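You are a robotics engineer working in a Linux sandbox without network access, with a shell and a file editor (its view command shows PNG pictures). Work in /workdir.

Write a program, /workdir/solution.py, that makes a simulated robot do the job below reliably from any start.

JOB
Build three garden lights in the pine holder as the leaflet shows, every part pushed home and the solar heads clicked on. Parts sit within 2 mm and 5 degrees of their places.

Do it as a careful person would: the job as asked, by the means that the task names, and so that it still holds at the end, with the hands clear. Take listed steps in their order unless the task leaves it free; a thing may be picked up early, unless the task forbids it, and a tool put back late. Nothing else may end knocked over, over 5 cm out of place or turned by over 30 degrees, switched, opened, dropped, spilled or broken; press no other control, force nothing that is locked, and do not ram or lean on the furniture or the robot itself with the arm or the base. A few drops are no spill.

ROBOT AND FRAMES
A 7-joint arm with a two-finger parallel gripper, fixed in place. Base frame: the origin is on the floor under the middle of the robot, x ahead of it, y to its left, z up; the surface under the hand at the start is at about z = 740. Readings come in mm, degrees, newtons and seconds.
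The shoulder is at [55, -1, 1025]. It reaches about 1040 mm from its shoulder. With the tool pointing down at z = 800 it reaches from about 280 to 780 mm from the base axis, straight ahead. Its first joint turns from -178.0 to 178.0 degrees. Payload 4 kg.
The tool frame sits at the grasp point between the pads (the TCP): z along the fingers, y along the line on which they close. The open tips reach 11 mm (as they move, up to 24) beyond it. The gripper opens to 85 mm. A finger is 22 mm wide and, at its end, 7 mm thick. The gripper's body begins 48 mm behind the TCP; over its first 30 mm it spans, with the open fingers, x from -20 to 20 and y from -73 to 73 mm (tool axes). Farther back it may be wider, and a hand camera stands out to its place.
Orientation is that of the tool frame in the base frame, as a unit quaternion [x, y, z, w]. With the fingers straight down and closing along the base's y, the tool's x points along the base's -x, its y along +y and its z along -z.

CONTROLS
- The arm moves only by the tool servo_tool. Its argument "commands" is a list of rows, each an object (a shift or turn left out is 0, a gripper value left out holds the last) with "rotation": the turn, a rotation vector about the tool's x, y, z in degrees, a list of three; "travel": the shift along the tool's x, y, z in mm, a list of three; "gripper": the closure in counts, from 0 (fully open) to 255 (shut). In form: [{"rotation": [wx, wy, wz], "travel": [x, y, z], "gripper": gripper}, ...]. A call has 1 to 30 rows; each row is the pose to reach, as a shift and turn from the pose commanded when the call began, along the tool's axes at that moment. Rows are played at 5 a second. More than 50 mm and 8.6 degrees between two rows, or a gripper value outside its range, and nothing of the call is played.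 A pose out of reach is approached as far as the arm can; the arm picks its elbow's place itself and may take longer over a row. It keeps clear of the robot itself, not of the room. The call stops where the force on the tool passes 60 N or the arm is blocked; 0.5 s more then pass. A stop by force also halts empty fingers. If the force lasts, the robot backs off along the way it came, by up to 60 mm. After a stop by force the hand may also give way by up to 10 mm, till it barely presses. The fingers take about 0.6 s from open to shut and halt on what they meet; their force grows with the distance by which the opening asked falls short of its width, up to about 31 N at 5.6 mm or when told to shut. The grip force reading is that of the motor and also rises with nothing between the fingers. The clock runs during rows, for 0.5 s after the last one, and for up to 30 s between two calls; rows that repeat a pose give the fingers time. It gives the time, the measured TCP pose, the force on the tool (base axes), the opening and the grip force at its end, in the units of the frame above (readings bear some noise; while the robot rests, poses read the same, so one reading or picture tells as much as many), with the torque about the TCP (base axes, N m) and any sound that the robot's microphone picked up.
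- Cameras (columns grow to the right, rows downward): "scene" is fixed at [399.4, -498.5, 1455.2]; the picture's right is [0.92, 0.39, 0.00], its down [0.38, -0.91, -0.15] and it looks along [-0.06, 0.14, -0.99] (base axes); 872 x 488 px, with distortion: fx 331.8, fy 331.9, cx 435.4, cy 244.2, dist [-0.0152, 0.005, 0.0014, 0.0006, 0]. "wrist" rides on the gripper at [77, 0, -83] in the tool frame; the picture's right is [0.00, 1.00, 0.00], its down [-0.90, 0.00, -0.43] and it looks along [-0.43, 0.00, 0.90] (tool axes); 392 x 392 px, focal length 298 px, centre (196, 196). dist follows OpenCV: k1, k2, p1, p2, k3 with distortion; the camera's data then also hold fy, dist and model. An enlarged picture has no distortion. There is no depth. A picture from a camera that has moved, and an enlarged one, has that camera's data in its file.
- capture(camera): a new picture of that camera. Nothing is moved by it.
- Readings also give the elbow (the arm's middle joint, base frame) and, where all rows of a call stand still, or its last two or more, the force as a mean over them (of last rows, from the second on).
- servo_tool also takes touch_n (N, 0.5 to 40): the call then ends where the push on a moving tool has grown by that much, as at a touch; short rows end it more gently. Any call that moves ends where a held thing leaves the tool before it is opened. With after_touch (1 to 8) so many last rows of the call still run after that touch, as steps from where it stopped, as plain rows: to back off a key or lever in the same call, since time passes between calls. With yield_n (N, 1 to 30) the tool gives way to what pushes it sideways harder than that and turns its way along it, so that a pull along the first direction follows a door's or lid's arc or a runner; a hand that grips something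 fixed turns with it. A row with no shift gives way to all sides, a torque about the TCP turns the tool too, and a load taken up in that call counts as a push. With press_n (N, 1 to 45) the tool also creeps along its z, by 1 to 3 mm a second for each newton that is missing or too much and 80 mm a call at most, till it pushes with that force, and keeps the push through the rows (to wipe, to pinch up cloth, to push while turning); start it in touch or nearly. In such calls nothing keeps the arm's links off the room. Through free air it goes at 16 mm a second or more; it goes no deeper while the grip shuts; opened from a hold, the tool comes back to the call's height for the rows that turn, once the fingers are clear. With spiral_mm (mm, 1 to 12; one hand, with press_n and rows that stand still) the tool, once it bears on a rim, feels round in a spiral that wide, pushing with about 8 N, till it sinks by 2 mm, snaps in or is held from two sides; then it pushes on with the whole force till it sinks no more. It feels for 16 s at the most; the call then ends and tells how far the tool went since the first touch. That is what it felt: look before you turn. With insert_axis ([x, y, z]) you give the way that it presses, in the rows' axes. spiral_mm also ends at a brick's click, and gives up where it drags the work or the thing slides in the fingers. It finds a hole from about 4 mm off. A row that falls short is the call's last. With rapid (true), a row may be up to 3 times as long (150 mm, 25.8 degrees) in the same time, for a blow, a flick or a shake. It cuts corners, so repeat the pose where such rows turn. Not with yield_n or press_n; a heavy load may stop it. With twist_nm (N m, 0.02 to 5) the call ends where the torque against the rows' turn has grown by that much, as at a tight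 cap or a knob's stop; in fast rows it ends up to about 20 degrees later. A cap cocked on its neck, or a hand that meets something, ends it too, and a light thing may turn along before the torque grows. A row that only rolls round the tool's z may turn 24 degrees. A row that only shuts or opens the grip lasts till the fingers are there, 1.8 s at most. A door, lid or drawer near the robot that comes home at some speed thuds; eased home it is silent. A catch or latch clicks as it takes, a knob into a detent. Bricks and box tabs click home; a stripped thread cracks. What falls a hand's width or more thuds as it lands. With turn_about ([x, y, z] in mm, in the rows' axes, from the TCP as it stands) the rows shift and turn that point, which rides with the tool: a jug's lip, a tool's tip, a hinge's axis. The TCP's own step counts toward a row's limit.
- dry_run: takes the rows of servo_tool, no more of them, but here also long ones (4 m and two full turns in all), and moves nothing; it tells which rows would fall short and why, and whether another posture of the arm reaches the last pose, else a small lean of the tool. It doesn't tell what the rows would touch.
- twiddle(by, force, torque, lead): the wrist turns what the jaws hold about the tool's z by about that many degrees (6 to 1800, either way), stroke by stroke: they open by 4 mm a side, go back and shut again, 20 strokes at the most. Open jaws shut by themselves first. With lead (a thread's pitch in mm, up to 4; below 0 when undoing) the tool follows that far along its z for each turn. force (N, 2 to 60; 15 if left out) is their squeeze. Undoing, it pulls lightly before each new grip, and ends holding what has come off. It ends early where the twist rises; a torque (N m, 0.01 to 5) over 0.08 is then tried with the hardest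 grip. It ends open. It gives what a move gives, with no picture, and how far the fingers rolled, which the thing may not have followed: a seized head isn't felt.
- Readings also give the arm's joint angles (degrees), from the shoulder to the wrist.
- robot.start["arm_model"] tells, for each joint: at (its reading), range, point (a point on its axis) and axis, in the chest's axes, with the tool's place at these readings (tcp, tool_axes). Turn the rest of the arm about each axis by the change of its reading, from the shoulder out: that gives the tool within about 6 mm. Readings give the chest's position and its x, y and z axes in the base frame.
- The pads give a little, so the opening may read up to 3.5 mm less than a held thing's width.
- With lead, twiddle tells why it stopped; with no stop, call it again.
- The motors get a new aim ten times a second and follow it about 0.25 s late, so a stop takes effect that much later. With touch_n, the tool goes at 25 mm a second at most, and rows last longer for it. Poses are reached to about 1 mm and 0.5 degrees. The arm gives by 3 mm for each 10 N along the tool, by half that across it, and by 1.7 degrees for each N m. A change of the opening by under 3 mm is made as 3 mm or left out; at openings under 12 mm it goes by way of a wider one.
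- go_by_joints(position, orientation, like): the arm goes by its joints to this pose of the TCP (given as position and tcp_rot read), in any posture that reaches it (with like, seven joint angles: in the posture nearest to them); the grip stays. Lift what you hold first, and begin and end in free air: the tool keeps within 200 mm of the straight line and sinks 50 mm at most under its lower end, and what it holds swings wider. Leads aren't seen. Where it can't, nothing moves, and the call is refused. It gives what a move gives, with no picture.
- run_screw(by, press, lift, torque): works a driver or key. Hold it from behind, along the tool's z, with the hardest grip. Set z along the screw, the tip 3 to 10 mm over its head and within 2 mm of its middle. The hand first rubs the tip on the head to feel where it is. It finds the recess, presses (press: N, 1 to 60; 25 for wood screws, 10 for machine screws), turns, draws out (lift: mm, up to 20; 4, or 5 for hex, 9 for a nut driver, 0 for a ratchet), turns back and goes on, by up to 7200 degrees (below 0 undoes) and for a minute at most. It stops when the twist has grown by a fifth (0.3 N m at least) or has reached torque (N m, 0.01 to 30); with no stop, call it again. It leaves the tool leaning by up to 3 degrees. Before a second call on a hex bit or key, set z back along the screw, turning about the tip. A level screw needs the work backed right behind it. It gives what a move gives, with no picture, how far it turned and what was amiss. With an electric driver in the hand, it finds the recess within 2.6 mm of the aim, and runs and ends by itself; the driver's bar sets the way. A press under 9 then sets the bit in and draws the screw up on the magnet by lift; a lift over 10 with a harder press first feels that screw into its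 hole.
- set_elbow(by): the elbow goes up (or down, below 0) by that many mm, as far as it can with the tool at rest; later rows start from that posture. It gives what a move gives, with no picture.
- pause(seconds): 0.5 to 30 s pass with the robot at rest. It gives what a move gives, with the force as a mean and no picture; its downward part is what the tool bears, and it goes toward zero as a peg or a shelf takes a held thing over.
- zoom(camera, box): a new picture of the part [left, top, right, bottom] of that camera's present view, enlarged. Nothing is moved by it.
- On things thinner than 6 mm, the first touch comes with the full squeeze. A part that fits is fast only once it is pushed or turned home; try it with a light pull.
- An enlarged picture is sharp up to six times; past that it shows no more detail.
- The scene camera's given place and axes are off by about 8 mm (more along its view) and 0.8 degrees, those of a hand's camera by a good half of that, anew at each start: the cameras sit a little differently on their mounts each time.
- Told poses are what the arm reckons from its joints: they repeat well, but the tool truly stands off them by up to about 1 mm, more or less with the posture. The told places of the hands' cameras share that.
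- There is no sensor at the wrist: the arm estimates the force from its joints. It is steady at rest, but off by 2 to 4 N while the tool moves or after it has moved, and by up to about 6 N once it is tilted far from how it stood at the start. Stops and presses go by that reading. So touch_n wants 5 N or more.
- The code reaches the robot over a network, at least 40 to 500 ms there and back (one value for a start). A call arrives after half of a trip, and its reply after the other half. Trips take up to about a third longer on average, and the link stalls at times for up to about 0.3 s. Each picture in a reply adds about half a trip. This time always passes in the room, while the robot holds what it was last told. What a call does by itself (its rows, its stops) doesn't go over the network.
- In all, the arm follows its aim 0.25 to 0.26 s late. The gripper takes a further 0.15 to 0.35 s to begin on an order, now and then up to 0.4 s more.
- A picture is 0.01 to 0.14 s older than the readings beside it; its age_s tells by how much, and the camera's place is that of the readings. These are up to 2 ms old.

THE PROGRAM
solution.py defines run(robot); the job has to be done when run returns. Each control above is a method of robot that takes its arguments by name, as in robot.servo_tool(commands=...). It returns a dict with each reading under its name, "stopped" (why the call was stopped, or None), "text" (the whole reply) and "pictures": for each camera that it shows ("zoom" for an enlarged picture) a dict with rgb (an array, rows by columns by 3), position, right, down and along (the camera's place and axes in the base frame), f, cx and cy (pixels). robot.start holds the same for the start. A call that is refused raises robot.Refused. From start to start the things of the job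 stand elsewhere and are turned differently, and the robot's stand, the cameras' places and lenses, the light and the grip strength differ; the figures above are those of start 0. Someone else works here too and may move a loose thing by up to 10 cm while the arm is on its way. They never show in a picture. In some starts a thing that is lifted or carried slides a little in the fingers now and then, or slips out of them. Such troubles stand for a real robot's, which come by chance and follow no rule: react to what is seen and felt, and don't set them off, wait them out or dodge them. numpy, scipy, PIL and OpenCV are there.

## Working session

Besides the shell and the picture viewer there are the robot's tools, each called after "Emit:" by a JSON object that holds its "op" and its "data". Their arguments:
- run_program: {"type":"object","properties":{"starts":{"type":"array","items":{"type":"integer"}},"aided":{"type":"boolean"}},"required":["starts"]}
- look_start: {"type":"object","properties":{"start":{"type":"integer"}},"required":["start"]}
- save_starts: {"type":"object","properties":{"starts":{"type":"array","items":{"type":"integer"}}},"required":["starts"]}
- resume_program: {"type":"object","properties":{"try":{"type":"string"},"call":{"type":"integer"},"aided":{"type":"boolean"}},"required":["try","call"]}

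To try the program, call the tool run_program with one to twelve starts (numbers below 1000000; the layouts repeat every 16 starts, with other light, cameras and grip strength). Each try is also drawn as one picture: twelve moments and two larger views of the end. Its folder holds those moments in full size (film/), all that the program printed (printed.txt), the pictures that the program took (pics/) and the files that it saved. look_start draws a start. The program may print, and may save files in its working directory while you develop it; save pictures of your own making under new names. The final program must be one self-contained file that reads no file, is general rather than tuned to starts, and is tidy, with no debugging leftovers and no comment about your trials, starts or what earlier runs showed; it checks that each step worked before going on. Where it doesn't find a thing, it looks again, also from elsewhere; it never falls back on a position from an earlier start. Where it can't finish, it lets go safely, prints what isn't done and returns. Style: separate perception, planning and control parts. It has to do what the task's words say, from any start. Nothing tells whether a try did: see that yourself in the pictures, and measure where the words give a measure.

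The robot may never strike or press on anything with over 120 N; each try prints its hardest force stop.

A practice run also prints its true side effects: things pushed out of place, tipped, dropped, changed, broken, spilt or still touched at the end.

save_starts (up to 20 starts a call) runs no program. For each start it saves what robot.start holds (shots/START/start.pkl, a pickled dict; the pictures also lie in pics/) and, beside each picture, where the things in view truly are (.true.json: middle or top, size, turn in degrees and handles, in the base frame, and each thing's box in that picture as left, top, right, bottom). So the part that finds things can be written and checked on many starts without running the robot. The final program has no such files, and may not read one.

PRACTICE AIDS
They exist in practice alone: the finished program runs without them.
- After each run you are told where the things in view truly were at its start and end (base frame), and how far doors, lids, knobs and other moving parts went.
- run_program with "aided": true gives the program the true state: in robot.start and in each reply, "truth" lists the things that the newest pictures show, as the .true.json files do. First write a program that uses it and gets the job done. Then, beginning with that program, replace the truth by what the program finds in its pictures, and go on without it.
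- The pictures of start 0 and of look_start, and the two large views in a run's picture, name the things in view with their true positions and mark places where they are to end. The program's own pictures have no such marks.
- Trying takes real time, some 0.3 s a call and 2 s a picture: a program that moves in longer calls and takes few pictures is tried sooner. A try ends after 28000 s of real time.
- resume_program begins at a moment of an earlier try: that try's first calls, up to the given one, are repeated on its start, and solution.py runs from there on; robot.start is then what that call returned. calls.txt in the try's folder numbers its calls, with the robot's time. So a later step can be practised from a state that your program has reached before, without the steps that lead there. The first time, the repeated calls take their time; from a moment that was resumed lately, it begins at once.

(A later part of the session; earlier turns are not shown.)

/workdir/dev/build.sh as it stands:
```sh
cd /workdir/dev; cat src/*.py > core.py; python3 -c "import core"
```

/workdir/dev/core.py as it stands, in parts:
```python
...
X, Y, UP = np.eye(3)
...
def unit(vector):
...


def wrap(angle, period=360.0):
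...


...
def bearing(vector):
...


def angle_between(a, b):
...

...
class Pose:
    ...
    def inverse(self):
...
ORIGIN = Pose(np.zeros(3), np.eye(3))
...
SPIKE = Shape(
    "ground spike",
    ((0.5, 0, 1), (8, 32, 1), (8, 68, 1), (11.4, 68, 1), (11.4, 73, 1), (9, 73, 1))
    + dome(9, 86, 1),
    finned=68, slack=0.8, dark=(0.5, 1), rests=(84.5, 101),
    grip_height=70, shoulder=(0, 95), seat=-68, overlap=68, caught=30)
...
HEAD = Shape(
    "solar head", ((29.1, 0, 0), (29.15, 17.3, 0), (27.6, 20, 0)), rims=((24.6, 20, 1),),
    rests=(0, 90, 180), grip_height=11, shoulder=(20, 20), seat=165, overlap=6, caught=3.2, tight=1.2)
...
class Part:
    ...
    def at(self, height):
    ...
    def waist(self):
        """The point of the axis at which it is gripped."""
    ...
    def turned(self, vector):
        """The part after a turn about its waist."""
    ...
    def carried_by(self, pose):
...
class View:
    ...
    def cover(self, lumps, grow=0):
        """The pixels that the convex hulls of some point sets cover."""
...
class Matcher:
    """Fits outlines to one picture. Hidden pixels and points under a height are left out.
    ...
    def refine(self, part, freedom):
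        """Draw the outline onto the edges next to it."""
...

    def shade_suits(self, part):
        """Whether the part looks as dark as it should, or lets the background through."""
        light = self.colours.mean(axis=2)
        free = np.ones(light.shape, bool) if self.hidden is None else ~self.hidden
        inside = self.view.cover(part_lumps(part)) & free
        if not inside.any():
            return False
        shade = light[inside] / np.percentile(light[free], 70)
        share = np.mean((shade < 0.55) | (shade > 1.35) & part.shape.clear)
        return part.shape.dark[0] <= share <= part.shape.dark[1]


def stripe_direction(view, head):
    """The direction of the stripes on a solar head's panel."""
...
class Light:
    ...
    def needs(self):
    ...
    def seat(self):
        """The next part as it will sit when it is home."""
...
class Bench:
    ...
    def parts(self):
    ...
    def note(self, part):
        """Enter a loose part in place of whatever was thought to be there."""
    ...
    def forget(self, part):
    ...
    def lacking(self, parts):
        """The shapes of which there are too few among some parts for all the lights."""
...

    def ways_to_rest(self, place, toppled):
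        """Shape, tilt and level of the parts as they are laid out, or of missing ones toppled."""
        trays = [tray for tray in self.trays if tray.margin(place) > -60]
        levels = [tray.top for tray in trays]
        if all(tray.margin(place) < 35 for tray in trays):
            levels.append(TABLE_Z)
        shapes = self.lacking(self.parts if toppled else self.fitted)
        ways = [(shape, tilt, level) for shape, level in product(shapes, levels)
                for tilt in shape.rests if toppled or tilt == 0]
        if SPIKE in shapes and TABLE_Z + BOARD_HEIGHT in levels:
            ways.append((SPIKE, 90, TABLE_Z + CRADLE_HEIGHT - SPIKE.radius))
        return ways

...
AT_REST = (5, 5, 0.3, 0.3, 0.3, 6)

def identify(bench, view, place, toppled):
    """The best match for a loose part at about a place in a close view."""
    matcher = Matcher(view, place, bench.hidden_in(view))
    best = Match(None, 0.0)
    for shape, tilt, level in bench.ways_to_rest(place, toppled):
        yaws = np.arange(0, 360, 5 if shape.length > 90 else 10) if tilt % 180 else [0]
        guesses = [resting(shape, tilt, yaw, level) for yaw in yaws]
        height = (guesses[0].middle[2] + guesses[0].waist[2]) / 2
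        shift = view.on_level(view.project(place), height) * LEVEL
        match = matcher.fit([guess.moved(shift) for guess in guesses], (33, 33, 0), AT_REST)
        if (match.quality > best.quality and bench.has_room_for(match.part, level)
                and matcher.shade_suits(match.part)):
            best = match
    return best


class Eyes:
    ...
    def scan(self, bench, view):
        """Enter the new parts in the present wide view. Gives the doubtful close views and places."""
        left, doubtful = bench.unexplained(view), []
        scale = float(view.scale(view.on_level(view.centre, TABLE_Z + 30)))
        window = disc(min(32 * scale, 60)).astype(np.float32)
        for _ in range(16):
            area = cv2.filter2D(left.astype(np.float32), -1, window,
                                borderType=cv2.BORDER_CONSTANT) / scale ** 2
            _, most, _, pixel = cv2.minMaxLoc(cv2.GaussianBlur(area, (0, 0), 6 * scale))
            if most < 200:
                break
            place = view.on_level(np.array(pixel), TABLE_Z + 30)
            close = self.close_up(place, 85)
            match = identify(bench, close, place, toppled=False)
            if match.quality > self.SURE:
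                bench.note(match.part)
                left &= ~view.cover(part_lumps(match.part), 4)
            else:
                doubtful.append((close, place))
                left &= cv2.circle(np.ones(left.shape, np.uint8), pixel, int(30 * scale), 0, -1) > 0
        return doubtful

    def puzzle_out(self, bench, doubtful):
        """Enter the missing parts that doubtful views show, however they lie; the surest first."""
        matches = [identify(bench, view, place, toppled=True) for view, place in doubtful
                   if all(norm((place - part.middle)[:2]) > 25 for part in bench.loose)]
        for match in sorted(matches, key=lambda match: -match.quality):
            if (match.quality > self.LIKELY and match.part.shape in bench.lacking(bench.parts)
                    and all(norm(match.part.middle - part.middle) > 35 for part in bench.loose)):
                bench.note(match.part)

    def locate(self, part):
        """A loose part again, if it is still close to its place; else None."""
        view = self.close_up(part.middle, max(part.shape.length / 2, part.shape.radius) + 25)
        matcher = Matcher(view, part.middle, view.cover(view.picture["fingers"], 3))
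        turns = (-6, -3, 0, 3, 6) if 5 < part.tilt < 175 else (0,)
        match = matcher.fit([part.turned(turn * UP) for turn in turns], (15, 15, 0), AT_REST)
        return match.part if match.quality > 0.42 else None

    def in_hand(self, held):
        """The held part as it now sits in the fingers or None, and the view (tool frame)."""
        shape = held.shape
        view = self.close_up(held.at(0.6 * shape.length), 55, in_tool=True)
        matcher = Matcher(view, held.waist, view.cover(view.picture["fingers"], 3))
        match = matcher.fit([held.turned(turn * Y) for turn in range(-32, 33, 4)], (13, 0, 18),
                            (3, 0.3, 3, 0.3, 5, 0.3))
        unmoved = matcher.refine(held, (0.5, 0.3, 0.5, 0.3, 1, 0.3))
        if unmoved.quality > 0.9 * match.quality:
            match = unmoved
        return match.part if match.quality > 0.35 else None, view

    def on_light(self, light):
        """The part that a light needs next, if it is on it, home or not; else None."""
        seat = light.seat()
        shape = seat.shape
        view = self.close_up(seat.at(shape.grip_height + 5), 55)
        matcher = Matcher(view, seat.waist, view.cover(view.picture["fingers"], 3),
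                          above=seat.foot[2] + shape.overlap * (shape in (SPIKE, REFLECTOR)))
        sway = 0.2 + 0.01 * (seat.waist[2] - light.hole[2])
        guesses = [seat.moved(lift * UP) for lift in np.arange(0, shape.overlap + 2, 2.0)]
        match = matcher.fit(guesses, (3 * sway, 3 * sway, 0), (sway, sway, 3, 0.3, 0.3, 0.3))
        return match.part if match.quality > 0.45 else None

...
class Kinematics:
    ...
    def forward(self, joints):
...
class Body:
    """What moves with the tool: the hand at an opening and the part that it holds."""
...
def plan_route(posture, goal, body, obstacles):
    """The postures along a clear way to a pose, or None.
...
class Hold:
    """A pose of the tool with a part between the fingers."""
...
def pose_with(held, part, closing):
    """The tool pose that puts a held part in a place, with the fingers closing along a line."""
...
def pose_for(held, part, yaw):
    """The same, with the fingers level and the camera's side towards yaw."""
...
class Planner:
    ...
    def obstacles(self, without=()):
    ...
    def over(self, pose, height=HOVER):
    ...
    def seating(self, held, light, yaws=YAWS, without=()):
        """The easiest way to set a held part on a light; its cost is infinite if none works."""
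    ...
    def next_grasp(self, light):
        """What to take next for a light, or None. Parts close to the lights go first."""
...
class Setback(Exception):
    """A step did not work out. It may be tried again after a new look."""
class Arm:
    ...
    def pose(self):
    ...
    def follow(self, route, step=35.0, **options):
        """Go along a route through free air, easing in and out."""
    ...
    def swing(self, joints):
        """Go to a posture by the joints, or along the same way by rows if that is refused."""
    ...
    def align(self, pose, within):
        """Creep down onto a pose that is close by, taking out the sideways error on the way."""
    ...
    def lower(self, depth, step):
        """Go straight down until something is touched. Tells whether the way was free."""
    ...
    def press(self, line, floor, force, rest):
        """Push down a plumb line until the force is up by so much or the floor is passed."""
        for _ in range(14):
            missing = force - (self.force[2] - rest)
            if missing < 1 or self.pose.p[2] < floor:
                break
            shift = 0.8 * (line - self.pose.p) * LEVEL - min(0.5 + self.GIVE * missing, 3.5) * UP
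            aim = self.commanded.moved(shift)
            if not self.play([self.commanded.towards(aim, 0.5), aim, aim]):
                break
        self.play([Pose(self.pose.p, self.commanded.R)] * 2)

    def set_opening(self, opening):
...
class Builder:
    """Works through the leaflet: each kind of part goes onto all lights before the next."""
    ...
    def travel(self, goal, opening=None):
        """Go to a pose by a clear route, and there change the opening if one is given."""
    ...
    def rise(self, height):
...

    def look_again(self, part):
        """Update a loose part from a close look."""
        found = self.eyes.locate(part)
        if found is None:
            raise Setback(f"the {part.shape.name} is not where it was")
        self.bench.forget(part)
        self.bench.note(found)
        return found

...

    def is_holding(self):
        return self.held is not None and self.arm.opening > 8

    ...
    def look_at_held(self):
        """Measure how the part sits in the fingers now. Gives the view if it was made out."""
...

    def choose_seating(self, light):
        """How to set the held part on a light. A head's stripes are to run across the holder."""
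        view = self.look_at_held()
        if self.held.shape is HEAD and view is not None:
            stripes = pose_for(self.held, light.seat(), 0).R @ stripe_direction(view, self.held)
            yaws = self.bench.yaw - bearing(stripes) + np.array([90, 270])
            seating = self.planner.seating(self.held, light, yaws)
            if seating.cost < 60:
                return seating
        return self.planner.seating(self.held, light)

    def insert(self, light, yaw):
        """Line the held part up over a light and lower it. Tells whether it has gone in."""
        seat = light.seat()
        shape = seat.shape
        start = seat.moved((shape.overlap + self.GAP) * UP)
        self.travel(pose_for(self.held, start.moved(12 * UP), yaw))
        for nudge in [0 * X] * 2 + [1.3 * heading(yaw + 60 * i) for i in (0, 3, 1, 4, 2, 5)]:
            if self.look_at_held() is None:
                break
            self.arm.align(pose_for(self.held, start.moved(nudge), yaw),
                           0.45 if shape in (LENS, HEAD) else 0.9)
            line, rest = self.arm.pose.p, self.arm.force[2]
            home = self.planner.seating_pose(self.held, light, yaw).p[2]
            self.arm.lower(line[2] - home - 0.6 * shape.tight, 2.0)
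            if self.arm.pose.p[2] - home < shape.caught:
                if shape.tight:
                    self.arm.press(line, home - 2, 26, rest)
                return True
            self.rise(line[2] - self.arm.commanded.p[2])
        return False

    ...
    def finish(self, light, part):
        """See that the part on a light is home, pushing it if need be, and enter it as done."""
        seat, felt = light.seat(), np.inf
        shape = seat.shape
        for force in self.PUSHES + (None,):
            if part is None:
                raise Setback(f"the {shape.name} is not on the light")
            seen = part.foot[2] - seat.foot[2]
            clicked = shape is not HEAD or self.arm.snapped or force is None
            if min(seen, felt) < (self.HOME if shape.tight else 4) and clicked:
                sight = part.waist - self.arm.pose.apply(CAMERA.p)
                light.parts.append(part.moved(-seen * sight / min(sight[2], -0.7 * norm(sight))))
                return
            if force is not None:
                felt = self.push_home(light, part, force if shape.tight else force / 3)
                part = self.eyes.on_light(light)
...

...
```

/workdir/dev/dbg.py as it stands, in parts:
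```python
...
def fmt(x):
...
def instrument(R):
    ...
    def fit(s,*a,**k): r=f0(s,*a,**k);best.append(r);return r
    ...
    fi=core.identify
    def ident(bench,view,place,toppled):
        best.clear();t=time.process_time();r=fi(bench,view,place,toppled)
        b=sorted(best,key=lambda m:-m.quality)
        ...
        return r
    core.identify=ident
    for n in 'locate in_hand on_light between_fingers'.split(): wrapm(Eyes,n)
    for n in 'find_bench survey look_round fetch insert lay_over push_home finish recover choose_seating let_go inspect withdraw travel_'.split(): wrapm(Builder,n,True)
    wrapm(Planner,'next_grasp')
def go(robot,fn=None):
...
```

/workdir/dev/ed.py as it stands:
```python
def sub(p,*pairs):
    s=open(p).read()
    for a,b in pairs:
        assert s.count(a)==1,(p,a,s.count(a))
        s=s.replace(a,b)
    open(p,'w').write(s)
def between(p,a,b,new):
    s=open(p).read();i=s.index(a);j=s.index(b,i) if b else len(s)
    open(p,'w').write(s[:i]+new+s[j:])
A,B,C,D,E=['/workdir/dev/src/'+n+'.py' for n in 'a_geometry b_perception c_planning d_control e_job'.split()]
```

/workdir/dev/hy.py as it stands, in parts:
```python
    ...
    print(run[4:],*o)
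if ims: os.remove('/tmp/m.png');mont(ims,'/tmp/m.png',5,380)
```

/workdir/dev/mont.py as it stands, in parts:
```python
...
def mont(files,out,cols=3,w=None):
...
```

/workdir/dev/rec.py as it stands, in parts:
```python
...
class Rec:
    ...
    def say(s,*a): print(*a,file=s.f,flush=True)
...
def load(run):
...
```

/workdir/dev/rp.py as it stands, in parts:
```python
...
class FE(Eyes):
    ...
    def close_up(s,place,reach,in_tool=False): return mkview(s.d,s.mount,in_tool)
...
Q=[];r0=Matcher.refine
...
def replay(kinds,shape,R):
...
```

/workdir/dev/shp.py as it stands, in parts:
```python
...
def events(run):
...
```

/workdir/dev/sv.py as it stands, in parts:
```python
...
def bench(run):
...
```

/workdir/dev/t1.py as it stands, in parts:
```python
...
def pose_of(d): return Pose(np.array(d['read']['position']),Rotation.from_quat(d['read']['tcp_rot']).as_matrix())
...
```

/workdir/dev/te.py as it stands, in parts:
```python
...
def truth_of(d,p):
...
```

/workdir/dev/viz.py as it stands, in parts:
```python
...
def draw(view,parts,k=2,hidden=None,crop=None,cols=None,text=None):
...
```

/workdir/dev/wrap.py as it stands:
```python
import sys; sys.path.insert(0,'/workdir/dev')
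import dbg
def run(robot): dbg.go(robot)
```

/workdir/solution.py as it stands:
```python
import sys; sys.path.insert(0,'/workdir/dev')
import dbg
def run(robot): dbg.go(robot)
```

```bash
cd /workdir/dev; python3 - <<'EOF'
from ed import *
sub(A,("((0.5, 0, 1), (8, 32, 1), (8, 68, 1), (11.4, 68, 1), (11.4, 73, 1), (9, 73, 1))","((0.5, 0, 1), (8, 32, 0), (8, 68, 0), (11.4, 68, 0), (11.4, 73, 0), (9, 73, 0))"))
sub(B,('''    def ways_to_rest(self, place, toppled):
        """Shape, tilt and level of the parts as they are laid out, or of missing ones toppled."""''',
'''    def ways_to_rest(self, place, shapes, toppled):
        """Shape, tilt and level of parts as they are laid out, or also as they lie if toppled."""'''),
("        shapes = self.lacking(self.parts if toppled else self.fitted)\n",""),
('''def identify(bench, view, place, toppled):
    """The best match for a loose part at about a place in a close view."""''','''def identify(bench, view, place, shapes, toppled):
    """The best match for a loose part of one of the shapes at about a place in a close view."""'''),
("bench.ways_to_rest(place, toppled)","bench.ways_to_rest(place, shapes, toppled)"),
("match = identify(bench, close, place, toppled=False)","match = identify(bench, close, place, bench.lacking(bench.fitted), toppled=False)"),
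('''    def shade_suits(self, part):''','''    def follow(self, part, guesses, reach, freedom):
        """Fit a known part anew. It is taken to have moved only if that fits clearly better."""
        unmoved = self.refine(part, np.minimum(freedom, (0.5, 0.5, 0.5, 1, 1, 1)))
        moved = self.fit(guesses, reach, freedom)
        return unmoved if unmoved.quality > 0.9 * moved.quality else moved

    def shade_suits(self, part):'''),
("(3 * sway, 3 * sway, 0), (sway, sway, 3,","(5.5, 5.5, 0), (sway, sway, 3,"),
("        sway = 0.2 + 0.01 * (seat.waist[2] - light.hole[2])\n","        sway = 0.5 + 0.008 * (seat.waist[2] - light.hole[2])\n"))
between(B,"    def puzzle_out(","    def on_light(",'''    def puzzle_out(self, bench, doubtful):
        """Enter the missing parts that doubtful views show, however they lie; the surest first."""
        matches = [identify(bench, view, place, bench.lacking(bench.parts), toppled=True)
                   for view, place in doubtful
                   if all(norm((place - part.middle)[:2]) > 25 for part in bench.loose)]
        for match in sorted(matches, key=lambda match: -match.quality):
            if (match.quality > self.LIKELY and match.part.shape in bench.lacking(bench.parts)
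                    and all(norm(match.part.middle - part.middle) > 35 for part in bench.loose)):
                bench.note(match.part)

    def locate(self, part):
        """A loose part again, if it is still close to its place; else None."""
        view = self.close_up(part.middle, max(part.shape.length / 2, part.shape.radius) + 25)
        matcher = Matcher(view, part.middle, view.cover(view.picture["fingers"], 3))
        turns = (-6, -3, 0, 3, 6) if 5 < part.tilt < 175 else (0,)
        match = matcher.follow(part, [part.turned(turn * UP) for turn in turns], (5, 5, 0), AT_REST)
        return match.part if match.quality > 0.45 else None

    def find_near(self, bench, part):
        """A part of the same shape near the place of one that has been lost, or None."""
        match = identify(bench, self.close_up(part.middle, 85), part.middle, [part.shape], True)
        return match.part if match.quality > self.LIKELY else None

    def in_hand(self, held):
        """The held part as it now sits in the fingers or None, and the view (tool frame)."""
        view = self.close_up(held.at(0.6 * held.shape.length), 55, in_tool=True)
        matcher = Matcher(view, held.waist, view.cover(view.picture["fingers"], 3))
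        match = matcher.follow(held, [held.turned(turn * Y) for turn in range(-32, 33, 4)],
                               (13, 0, 18), (3, 0.3, 3, 0.3, 5, 0.3))
        return match.part if match.quality > 0.35 else None, view

''')
sub(D,('''        """Push down a plumb line until the force is up by so much or the floor is passed."""
''','''        """Push down a plumb line until it snaps, the force is up by so much or at the floor."""
        snapped = self.snapped
'''),("if missing < 1 or self.pose.p[2] < floor:","if missing < 1 or self.pose.p[2] < floor or self.snapped != snapped:"))
between(E,"    def look_again(self","    def is_holding(",'''    def approach(self, light):
        """Go over the part that is to be taken next, and give the grasp as seen from there."""
        for _ in range(4):
            grasp = self.planner.next_grasp(light)
            if grasp is None:
                raise Setback(f"no {light.needs.name} can be taken")
            self.travel(self.planner.over(grasp.pose), grasp.part.shape.free_opening)
            self.bench.forget(grasp.part)
            part = self.eyes.locate(grasp.part)
            if part is None or norm(part.waist - grasp.part.waist) > 3:
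                part = self.eyes.find_near(self.bench, grasp.part)
            if part is None:
                break
            self.bench.note(part)
            if norm(part.waist - grasp.part.waist) < 3 and part.axis @ grasp.part.axis > 0.99:
                return Hold(grasp.cost, pose_with(grasp.held, part, grasp.pose.R[:, 1]), part)
        raise Setback(f"the {grasp.part.shape.name} is not where it was")

    def fetch(self, light):
        """Take a part for a light and lift it."""
        grasp = self.approach(light)
        shape = grasp.part.shape
        self.arm.follow([grasp.pose.moved(45 * UP)])
        self.arm.align(grasp.pose.moved(40 * UP), within=1.5)
        if not self.arm.lower(40, 5):
            raise Setback(f"the fingers met something beside the {shape.name}")
        self.arm.align(grasp.pose, within=0.9)
        seen = self.eyes.locate(grasp.part)
        if seen is None or norm(seen.waist - grasp.part.waist) > 4.5:
            raise Setback(f"the {shape.name} is not between the fingers")
        held = grasp.part.carried_by(self.arm.pose.inverse())
        self.arm.set_opening(0)
        if abs(self.arm.opening - shape.width) > 6:
            self.arm.set_opening(shape.free_opening)
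            raise Setback(f"the fingers did not close on the {shape.name}")
        self.held = held
        self.bench.forget(grasp.part)
        self.rise(self.planner.HOVER)

''')
between(E,"    def choose_seating(self","    def insert(",'''    def squaring_yaw(self, view):
        """A yaw at which the stripes of the held head run across the holder, as in the leaflet."""
        upright = pose_for(self.held, Part(HEAD, ORIGIN.p, UP), 0)
        return self.bench.yaw + 90 - bearing(upright.R @ stripe_direction(view, self.held))

    def choose_seating(self, light):
        """How to set the held part on a light."""
        view = self.look_at_held()
        if self.held.shape is HEAD and view is not None:
            yaw = self.squaring_yaw(view)
            return self.planner.seating(self.held, light, (yaw, yaw + 180))
        return self.planner.seating(self.held, light)

''')
sub(E,('''            if self.look_at_held() is None:
                break
''','''            view = self.look_at_held()
            if view is None:
                break
            if shape is HEAD:
                yaw += np.clip(wrap(self.squaring_yaw(view) - yaw, 180), -15, 15)
'''),
('''                light.parts.append(part.moved(-seen * sight / min(sight[2], -0.7 * norm(sight))))
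''','''                part = part.moved(-seen * sight / min(sight[2], -0.7 * norm(sight)))
                light.parts.append(seat if shape is SPIKE else part)
'''))
sub('dbg.py',("def ident(bench,view,place,toppled):","def ident(bench,view,place,shapes,toppled):"),("fi(bench,view,place,toppled)","fi(bench,view,place,shapes,toppled)"),("between_fingers","find_near"))
EOF
sh build.sh; python3 rp.py locate,in_hand,on_light '' 017 2>&1 | tail -60
```

```text
017_start34 341 in_hand reflector base [ 0.79  0.88 -1.72] q0.69 tilt 1/1
017_start34 388 in_hand reflector base [ 0.68  0.41 -1.62] q0.81 tilt 0/1
017_start34 435 in_hand reflector base [ 1.5   0.39 -2.73] q0.75 tilt 0/0
017_start34 459 on_light reflector base [ 1.28  0.66 -2.06] q0.85 tilt 0/1
017_start34 482 in_hand ribbed lens [ 0.94 -0.13 -2.03] q0.79 tilt 0/0
017_start34 509 on_light ribbed lens [-0.06 -0.34 -1.92] q0.69 tilt 0/1
017_start34 580 in_hand ribbed lens [ 0.58  0.14 -1.68] q0.69 tilt 0/0
017_start34 602 on_light ribbed lens [ 0.52  0.46 -2.44] q0.68 tilt 0/1
017_start34 654 on_light solar head [-0.4  -0.54 -2.14] q0.87 tilt 0/0
017_start34 711 locate solar head [ 1.48  0.33 -1.9 ] q0.85 tilt 0/0
017_start34 715 in_hand solar head [ 0.33  0.23 -1.8 ] q0.87 tilt 0/0
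017_start34 738 on_light solar head [ 0.07  0.25 -2.28] q0.89 tilt 0/1
017_start36 101 on_light ground spike [ 1.55 -2.27  1.78] q0.89 tilt 0/0
017_start36 222 on_light steel stem [-0.64 -0.52 -2.1 ] q0.87 tilt 0/0
017_start36 265 on_light steel stem [-0.84 -0.35 -2.55] q0.87 tilt 0/0
017_start36 307 on_light steel stem [-0.4  -0.58 -2.62] q0.86 tilt 0/0
017_start36 576 on_light ribbed lens [ 0.53  0.45 -2.52] q0.73 tilt 0/1
017_start37 93 on_light ground spike [-0.88  0.7   1.94] q0.88 tilt 0/0
017_start37 168 on_light ground spike [ 0.4  -2.13  2.14] q0.86 tilt 0/0
017_start37 211 on_light steel stem [-2.02  0.03 -1.96] q0.87 tilt 0/0
017_start37 256 on_light steel stem [-1.74 -0.49 -1.58] q0.86 tilt 0/0
017_start37 274 in_hand steel stem [-0.41 -1.63 -0.6 ] q0.81 tilt 0/0
017_start37 297 on_light steel stem [-1.38 -1.12 -1.75] q0.86 tilt 0/0
017_start37 320 in_hand reflector base [-1.6  -0.16  0.16] q0.72 tilt 0/0
017_start37 592 in_hand solar head [-1.64 -0.75 -0.04] q0.86 tilt 0/0
017_start37 701 on_light solar head [-1.93 -0.32 -1.1 ] q0.89 tilt 0/0
017_start39 125 on_light ground spike [-2.05 -0.07  1.81] q0.90 tilt 0/0
017_start39 166 on_light ground spike [-1.86 -0.65  1.44] q0.90 tilt 0/0
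017_start39 249 on_light steel stem [-0.64  0.39 -1.76] q0.86 tilt 0/0
017_start45 132 on_light ground spike [4.57 2.   1.88] q0.75 tilt 0/0
017_start45 137 locate ground spike None q0.40 tilt 0/0
017_start45 140 locate ground spike None q0.45 tilt 0/0
017_start45 149 locate ground spike [  8.2   -3.53 -10.95] q0.49 tilt 85/90
017_start45 179 in_hand ground spike [ 0.68 -4.88 -8.07] q0.79 tilt 2/2
017_start45 190 on_light ground spike [-0.62  0.98  2.15] q0.89 tilt 0/0
017_start45 324 on_light steel stem [-0.55  0.79 -1.65] q0.87 tilt 0/0
017_start46 65 locate ground spike [-1.74  0.74  0.09] q0.66 tilt 90/90
017_start46 97 on_light ground spike [-1.63  1.09  1.49] q0.89 tilt 0/0
017_start46 147 in_hand ground spike [-1.84 -0.2  -0.43] q0.75 tilt 0/1
017_start46 190 in_hand ground spike [-1.86 -1.23 -0.22] q0.70 tilt 0/1
017_start46 201 on_light ground spike [-1.85 -0.52  1.05] q0.91 tilt 0/0
017_start46 207 on_light ground spike [0.18 1.33 2.25] q0.91 tilt 0/0
017_start46 250 on_light steel stem [-0.34  1.7  -2.24] q0.88 tilt 0/0
017_start46 332 on_light steel stem [-1.1   1.24 -2.6 ] q0.88 tilt 0/0
017_start47 164 on_light ground spike [-0.06  1.74  1.07] q0.70 tilt 0/0
in_hand ground spike 48 mean [-0.24 -0.14 -0.31] sd [0.82 1.12 1.76] q [0.65 0.8 ]
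in_hand reflector base 49 mean [-0.1   0.19 -0.43] sd [0.67 0.53 0.67] q [0.59 0.77]
in_hand ribbed lens 48 mean [-0.04  0.1   0.05] sd [0.53 0.41 0.61] q [0.67 0.76]
in_hand solar head 48 mean [-0.21  0.32 -0.27] sd [0.61 0.48 0.54] q [0.8  0.84]
in_hand steel stem 48 mean [-0.24  0.21 -0.29] sd [0.57 0.63 0.98] q [0.7  0.81]
locate ground spike 51 mean [-0.02  0.02  0.01] sd [1.35 0.84 1.56] q [0.49 0.7 ]
locate reflector base 50 mean [-0.09  0.29 -0.35] sd [0.61 0.55 0.36] q [0.47 0.83]
locate ribbed lens 48 mean [-0.06  0.11  0.44] sd [0.61 0.46 0.37] q [0.73 0.81]
locate solar head 48 mean [-0.04  0.33 -0.38] sd [0.73 0.54 0.4 ] q [0.8  0.84]
locate steel stem 48 mean [-0.35  0.19 -0.24] sd [0.5  0.68 0.16] q [0.65 0.71]
on_light ground spike 26 mean [-0.35  0.21  1.26] sd [1.44 1.15 0.77] q [0.61 0.89]
on_light reflector base 24 mean [-0.11  0.09 -0.28] sd [0.48 0.55 0.67] q [0.77 0.85]
on_light ribbed lens 24 mean [ 0.04  0.01 -0.86] sd [0.47 0.5  0.76] q [0.67 0.7 ]
on_light solar head 25 mean [-0.44  0.14 -0.85] sd [0.54 0.63 0.62] q [0.81 0.88]
on_light steel stem 24 mean [-0.59  0.37 -1.79] sd [0.65 0.69 0.69] q [0.82 0.87]
```

```bash
cd /workdir/dev; cat > /tmp/a.py <<'EOF'
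import sys; sys.path.insert(0,'/workdir/dev')
from rp import *
import os,dbg
ims=[]
run='017_start45';P={d['n']:d for d in load(run)}
for name,n,m,a,r in events(run):
    if name=='in_hand' and 170<n<182:
        Q.clear();x,v=FE(P[n],m).in_hand(cur(a[0]));ims+= [draw(v,[x],2,cols=[(255,0,0)]),draw(v,[cur(a[0])],2,cols=[(0,255,0)])]
        print(n,dbg.fmt(a[0]),dbg.fmt(r),dbg.fmt(Q),(truth_of(P[n],x.carried_by(pose_of(P[n])))['centre']-pose_of(P[n]).p)@pose_of(P[n]).R)
os.remove('/tmp/m.png');mont(ims,'/tmp/m.png',4,380)
for run,n,name,sh,e,q,tl,tt in replay(['locate'],'refl',['017']):
    if q<.65: print(run,n,e,q,tl,tt)
EOF
python3 /tmp/a.py
```

```text
173 <spike m[-16.1  -0.4  24.7] t108.1 y0> <spike m[-16.4  -0.1  24.3] t107.5 y0> q0.78<spike m[-16.4  -0.1  24.3] t107.5 y0> q0.77<spike m[-16.9  -0.1  24.8] t107.1 y0> q0.70<spike m[-22.6  -0.1  32.7] t103.1 y-0> [-16.7  -0.6  24.9]
179 <spike m[-16.4  -0.1  24.3] t107.5 y0> <spike m[-17.6   0.   23.7] t108.5 y0> q0.54<spike m[-16.4   0.   24.1] t106.6 y0> q0.78<spike m[-23.3   0.1  31. ] t105.0 y0> q0.79<spike m[-22.8   0.1  30.5] t105.3 y0> [-16.5  -0.5  23.4]
017_start34 312 None 0.12364695392543278 0 0
017_start34 337 [ 0.8  0.7 -1.1] 0.6416468524638154 0.032667791142719255 0
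017_start37 301 [-0.6 -0.2 -0. ] 0.48794442729096194 0.06336648597095176 0
017_start37 312 [-1.2 -0.2  0. ] 0.47075735412765884 0.276513955208467 0
017_start39 67 [-0.   0.8 -0.1] 0.6275562377775462 0.041414721698225396 0
```

View /tmp/m.png

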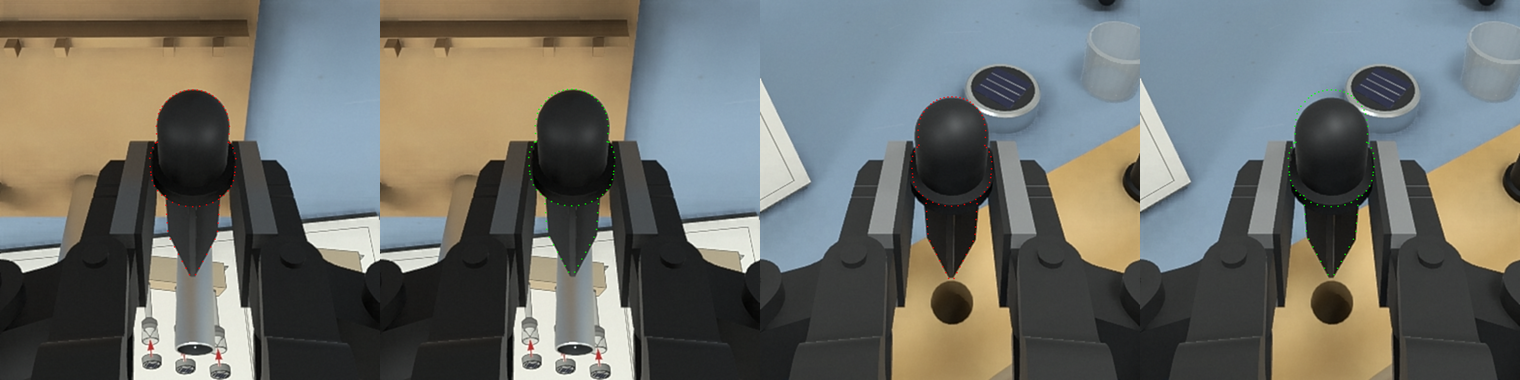

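```bash
cd /workdir/dev; python3 - <<'EOF'
from ed import *
between(B,"    def follow(self, part","    def shade_suits",'''    def likeliest(self, known, guesses):
        """The best of some fits of a known part, with any move of it counted against them."""
        matches = [self.refine(guess, (0.5, 0.3, 0.5, 0.3, 1, 0.3)) for guess in guesses]
        return max(matches, key=lambda m: m.quality - 0.008 * norm(m.part.waist - known.waist))

''')
sub(B,('''        match = matcher.follow(part, [part.turned(turn * UP) for turn in turns], (5, 5, 0), AT_REST)
        return match.part if match.quality > 0.45 else None
''','''        match = matcher.fit([part.turned(turn * UP) for turn in turns], (4, 4, 0), AT_REST)
        return match.part if match.quality > 0.4 else None
'''),
('''        match = matcher.follow(held, [held.turned(turn * Y) for turn in range(-32, 33, 4)],
                               (13, 0, 18), (3, 0.3, 3, 0.3, 5, 0.3))
''','''        found = matcher.fit([held.turned(turn * Y) for turn in range(-32, 33, 4)], (13, 0, 18),
                            (3, 0.3, 3, 0.3, 5, 0.3)).part
        sight = unit(found.waist - view.pose.p)
        depth = (held.waist - found.waist) @ sight
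        match = matcher.likeliest(held, [held] + [found.moved(share * depth * sight)
                                                  for share in (0, 0.25, 0.5, 0.75, 1)])
'''))
EOF
sh build.sh; python3 rp.py locate,in_hand '' 017 014_start1 014_start8 2>&1 | grep -v '017_start34\|start46'; python3 - <<'EOF'
from rp import *
for i,x in enumerate(replay(['in_hand'],'stem',['014_start3'])):
    print(x[1],x[4],round(x[5],2))
    if i>7: break
EOF
rm /tmp/m.png; python3 ev.py 017_start37 301,312
```

```text
017_start3 90 in_hand ground spike [-1.74 -1.54  0.6 ] q0.82 tilt 1/1
017_start3 283 in_hand steel stem [ 0.19 -0.17  2.  ] q0.79 tilt 0/0
017_start3 286 in_hand steel stem [-0.14 -0.79  2.81] q0.83 tilt 1/0
017_start36 466 in_hand ribbed lens [-0.54 -2.25 -2.67] q0.76 tilt 5/0
017_start37 274 in_hand steel stem [-0.38 -1.63 -0.59] q0.81 tilt 0/0
017_start37 320 in_hand reflector base [-1.63 -0.17  0.1 ] q0.73 tilt 0/0
017_start37 592 in_hand solar head [-1.64 -0.75 -0.04] q0.86 tilt 0/0
017_start39 267 in_hand steel stem [-1.77 -0.1  -1.66] q0.91 tilt 1/0
017_start45 137 locate ground spike None q0.38 tilt 0/0
017_start45 140 locate ground spike [  2.08  -3.19 -11.09] q0.44 tilt 85/90
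017_start45 149 locate ground spike [  8.2   -3.53 -10.9 ] q0.48 tilt 85/90
014_start1 693 in_hand solar head [-0.57 -1.94 -1.25] q0.85 tilt 13/1
014_start8 164 in_hand ground spike [0.93 2.22 0.68] q0.79 tilt 2/1
014_start8 532 locate ribbed lens None q0.13 tilt 0/0
in_hand ground spike 60 mean [-0.18  0.06 -0.11] sd [0.8  0.74 1.16] q [0.67 0.8 ]
in_hand reflector base 63 mean [-0.16  0.23 -0.35] sd [0.69 0.54 0.67] q [0.59 0.76]
in_hand ribbed lens 60 mean [-0.1   0.08  0.08] sd [0.53 0.52 0.72] q [0.64 0.76]
in_hand solar head 60 mean [-0.2   0.26 -0.16] sd [0.61 0.56 0.6 ] q [0.8  0.85]
in_hand steel stem 60 mean [-0.41  0.21 -0.47] sd [0.59 0.7  1.03] q [0.77 0.82]
locate ground spike 64 mean [ 0.13  0.02 -0.13] sd [1.26 0.89 1.96] q [0.44 0.69]
locate reflector base 64 mean [-0.13  0.3  -0.27] sd [0.62 0.53 0.36] q [0.48 0.82]
locate ribbed lens 61 mean [-0.1   0.14  0.54] sd [0.62 0.44 0.39] q [0.72 0.81]
locate solar head 60 mean [-0.06  0.31 -0.32] sd [0.76 0.57 0.41] q [0.78 0.83]
locate steel stem 60 mean [-0.37  0.14 -0.2 ] sd [0.48 0.67 0.13] q [0.65 0.71]
220 [-0.82 -0.33 -0.52] 0.85
223 [-0.9   0.34 -0.93] 0.81
261 [-0.64 -0.16 -0.03] 0.85
264 [-0.57  0.33 -0.37] 0.76
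304 [ 0.14 -0.42  2.08] 0.83
307 [-0.44 -0.75  2.14] 0.8
317 [-0.33 -0.73  1.79] 0.81
321 [-0.14 -1.18  2.42] 0.8
327 [ 0.02 -0.36  3.14] 0.81
```

View /tmp/m.png

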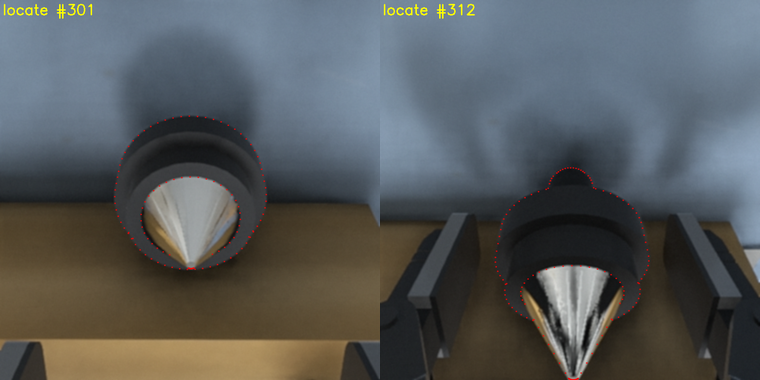

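```bash
cd /workdir/dev; python3 - <<'EOF'
from ed import *
sub(B,('''        matches = [self.refine(guess, (0.5, 0.3, 0.5, 0.3, 1, 0.3)) for guess in guesses]
        return max(matches, key=lambda m: m.quality - 0.008 * norm(m.part.waist - known.waist))
''','''        def score(match):
            shift = norm(match.part.waist - known.waist)
            return match.quality - 0.035 * sqrt(shift + angle_between(match.part.axis, known.axis))

        return max((self.refine(guess, (0.5, 0.3, 0.5, 0.3, 1, 0.3)) for guess in guesses), key=score)
'''))
EOF
sh build.sh; python3 rp.py in_hand '' 017 014_start1 014_start8 2>&1 | grep -v '017_start34\|start46'
cat >> dbg.py <<'EOF'
def drop_harness(plan):
    """dev only: plan = {(shape name, nth fetch): when}; opens the fingers to stage a slip"""
    count={};f0=Builder.fetch;t0=Builder.travel;st={}
    def slip(s):
        s.robot.say('%% DROP',fmt(s.arm.pose));s.arm.set_opening(s.held.shape.width+14);s.arm.set_opening(0)
    def fetch(s,l):
        f0(s,l);k=s.held.shape.name.split()[-1];count[k]=count.get(k,0)+1;st['w']=plan.get((k,count[k]))
        if st['w']=='lift': st['w']=None;slip(s)
    def travel(s,goal,opening=None):
        if st.get('w') is not None and s.held is not None:
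            w=st.pop('w');r=[s.arm.joints]+plan_route(s.arm.joints,goal,Body(s.kinematics,s.arm.opening,s.held),s.planner.obstacles())
            d=np.cumsum([0]+[norm(s.kinematics.forward(a).p-s.kinematics.forward(b).p) for a,b in zip(r,r[1:])]);i=np.searchsorted(d,w*d[-1])
            for j in r[1:i]: s.arm.swing(j)
            s.arm.swing(r[i-1]+(r[i]-r[i-1])*(w*d[-1]-d[i-1])/(d[i]-d[i-1]));slip(s);raise Setback('staged slip')
        t0(s,goal,opening)
    Builder.fetch=fetch;Builder.travel=travel
EOF
cat > wrap_drop.py <<'EOF'
import sys; sys.path.insert(0,'/workdir/dev')
import dbg,numpy as np
def run(robot):
    g=np.random.default_rng(int(robot.start['pictures']['wrist']['rgb'].sum()))
    plan={(k,int(g.integers(1,4))):('lift' if g.random()<.3 else g.uniform(.1,.9)) for k in g.choice('spike stem base lens head'.split(),2,replace=False)}
    print(plan);dbg.MAXREC=9;dbg.drop_harness(plan);dbg.go(robot)
EOF
cp wrap.py ../solution.py
```

```text
017_start3 90 in_hand ground spike [-1.74 -1.54  0.6 ] q0.82 tilt 1/1
017_start3 283 in_hand steel stem [ 0.19 -0.17  2.  ] q0.79 tilt 0/0
017_start3 286 in_hand steel stem [-0.14 -0.79  2.81] q0.83 tilt 1/0
017_start37 82 in_hand ground spike [-0.07  0.57 -2.  ] q0.77 tilt 1/2
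017_start37 274 in_hand steel stem [-0.38 -1.63 -0.59] q0.81 tilt 0/0
017_start37 320 in_hand reflector base [-1.63 -0.17  0.1 ] q0.73 tilt 0/0
017_start37 592 in_hand solar head [-1.64 -0.75 -0.04] q0.86 tilt 0/0
014_start8 164 in_hand ground spike [0.75 1.91 0.51] q0.78 tilt 0/1
in_hand ground spike 60 mean [-0.23  0.07  0.04] sd [0.78 0.66 0.78] q [0.67 0.8 ]
in_hand reflector base 63 mean [-0.14  0.22 -0.31] sd [0.67 0.53 0.67] q [0.59 0.76]
in_hand ribbed lens 60 mean [-0.08  0.1   0.13] sd [0.53 0.42 0.61] q [0.64 0.76]
in_hand solar head 60 mean [-0.2   0.28 -0.15] sd [0.61 0.5  0.58] q [0.8  0.84]
in_hand steel stem 60 mean [-0.34  0.18 -0.33] sd [0.56 0.66 0.99] q [0.76 0.82]
```

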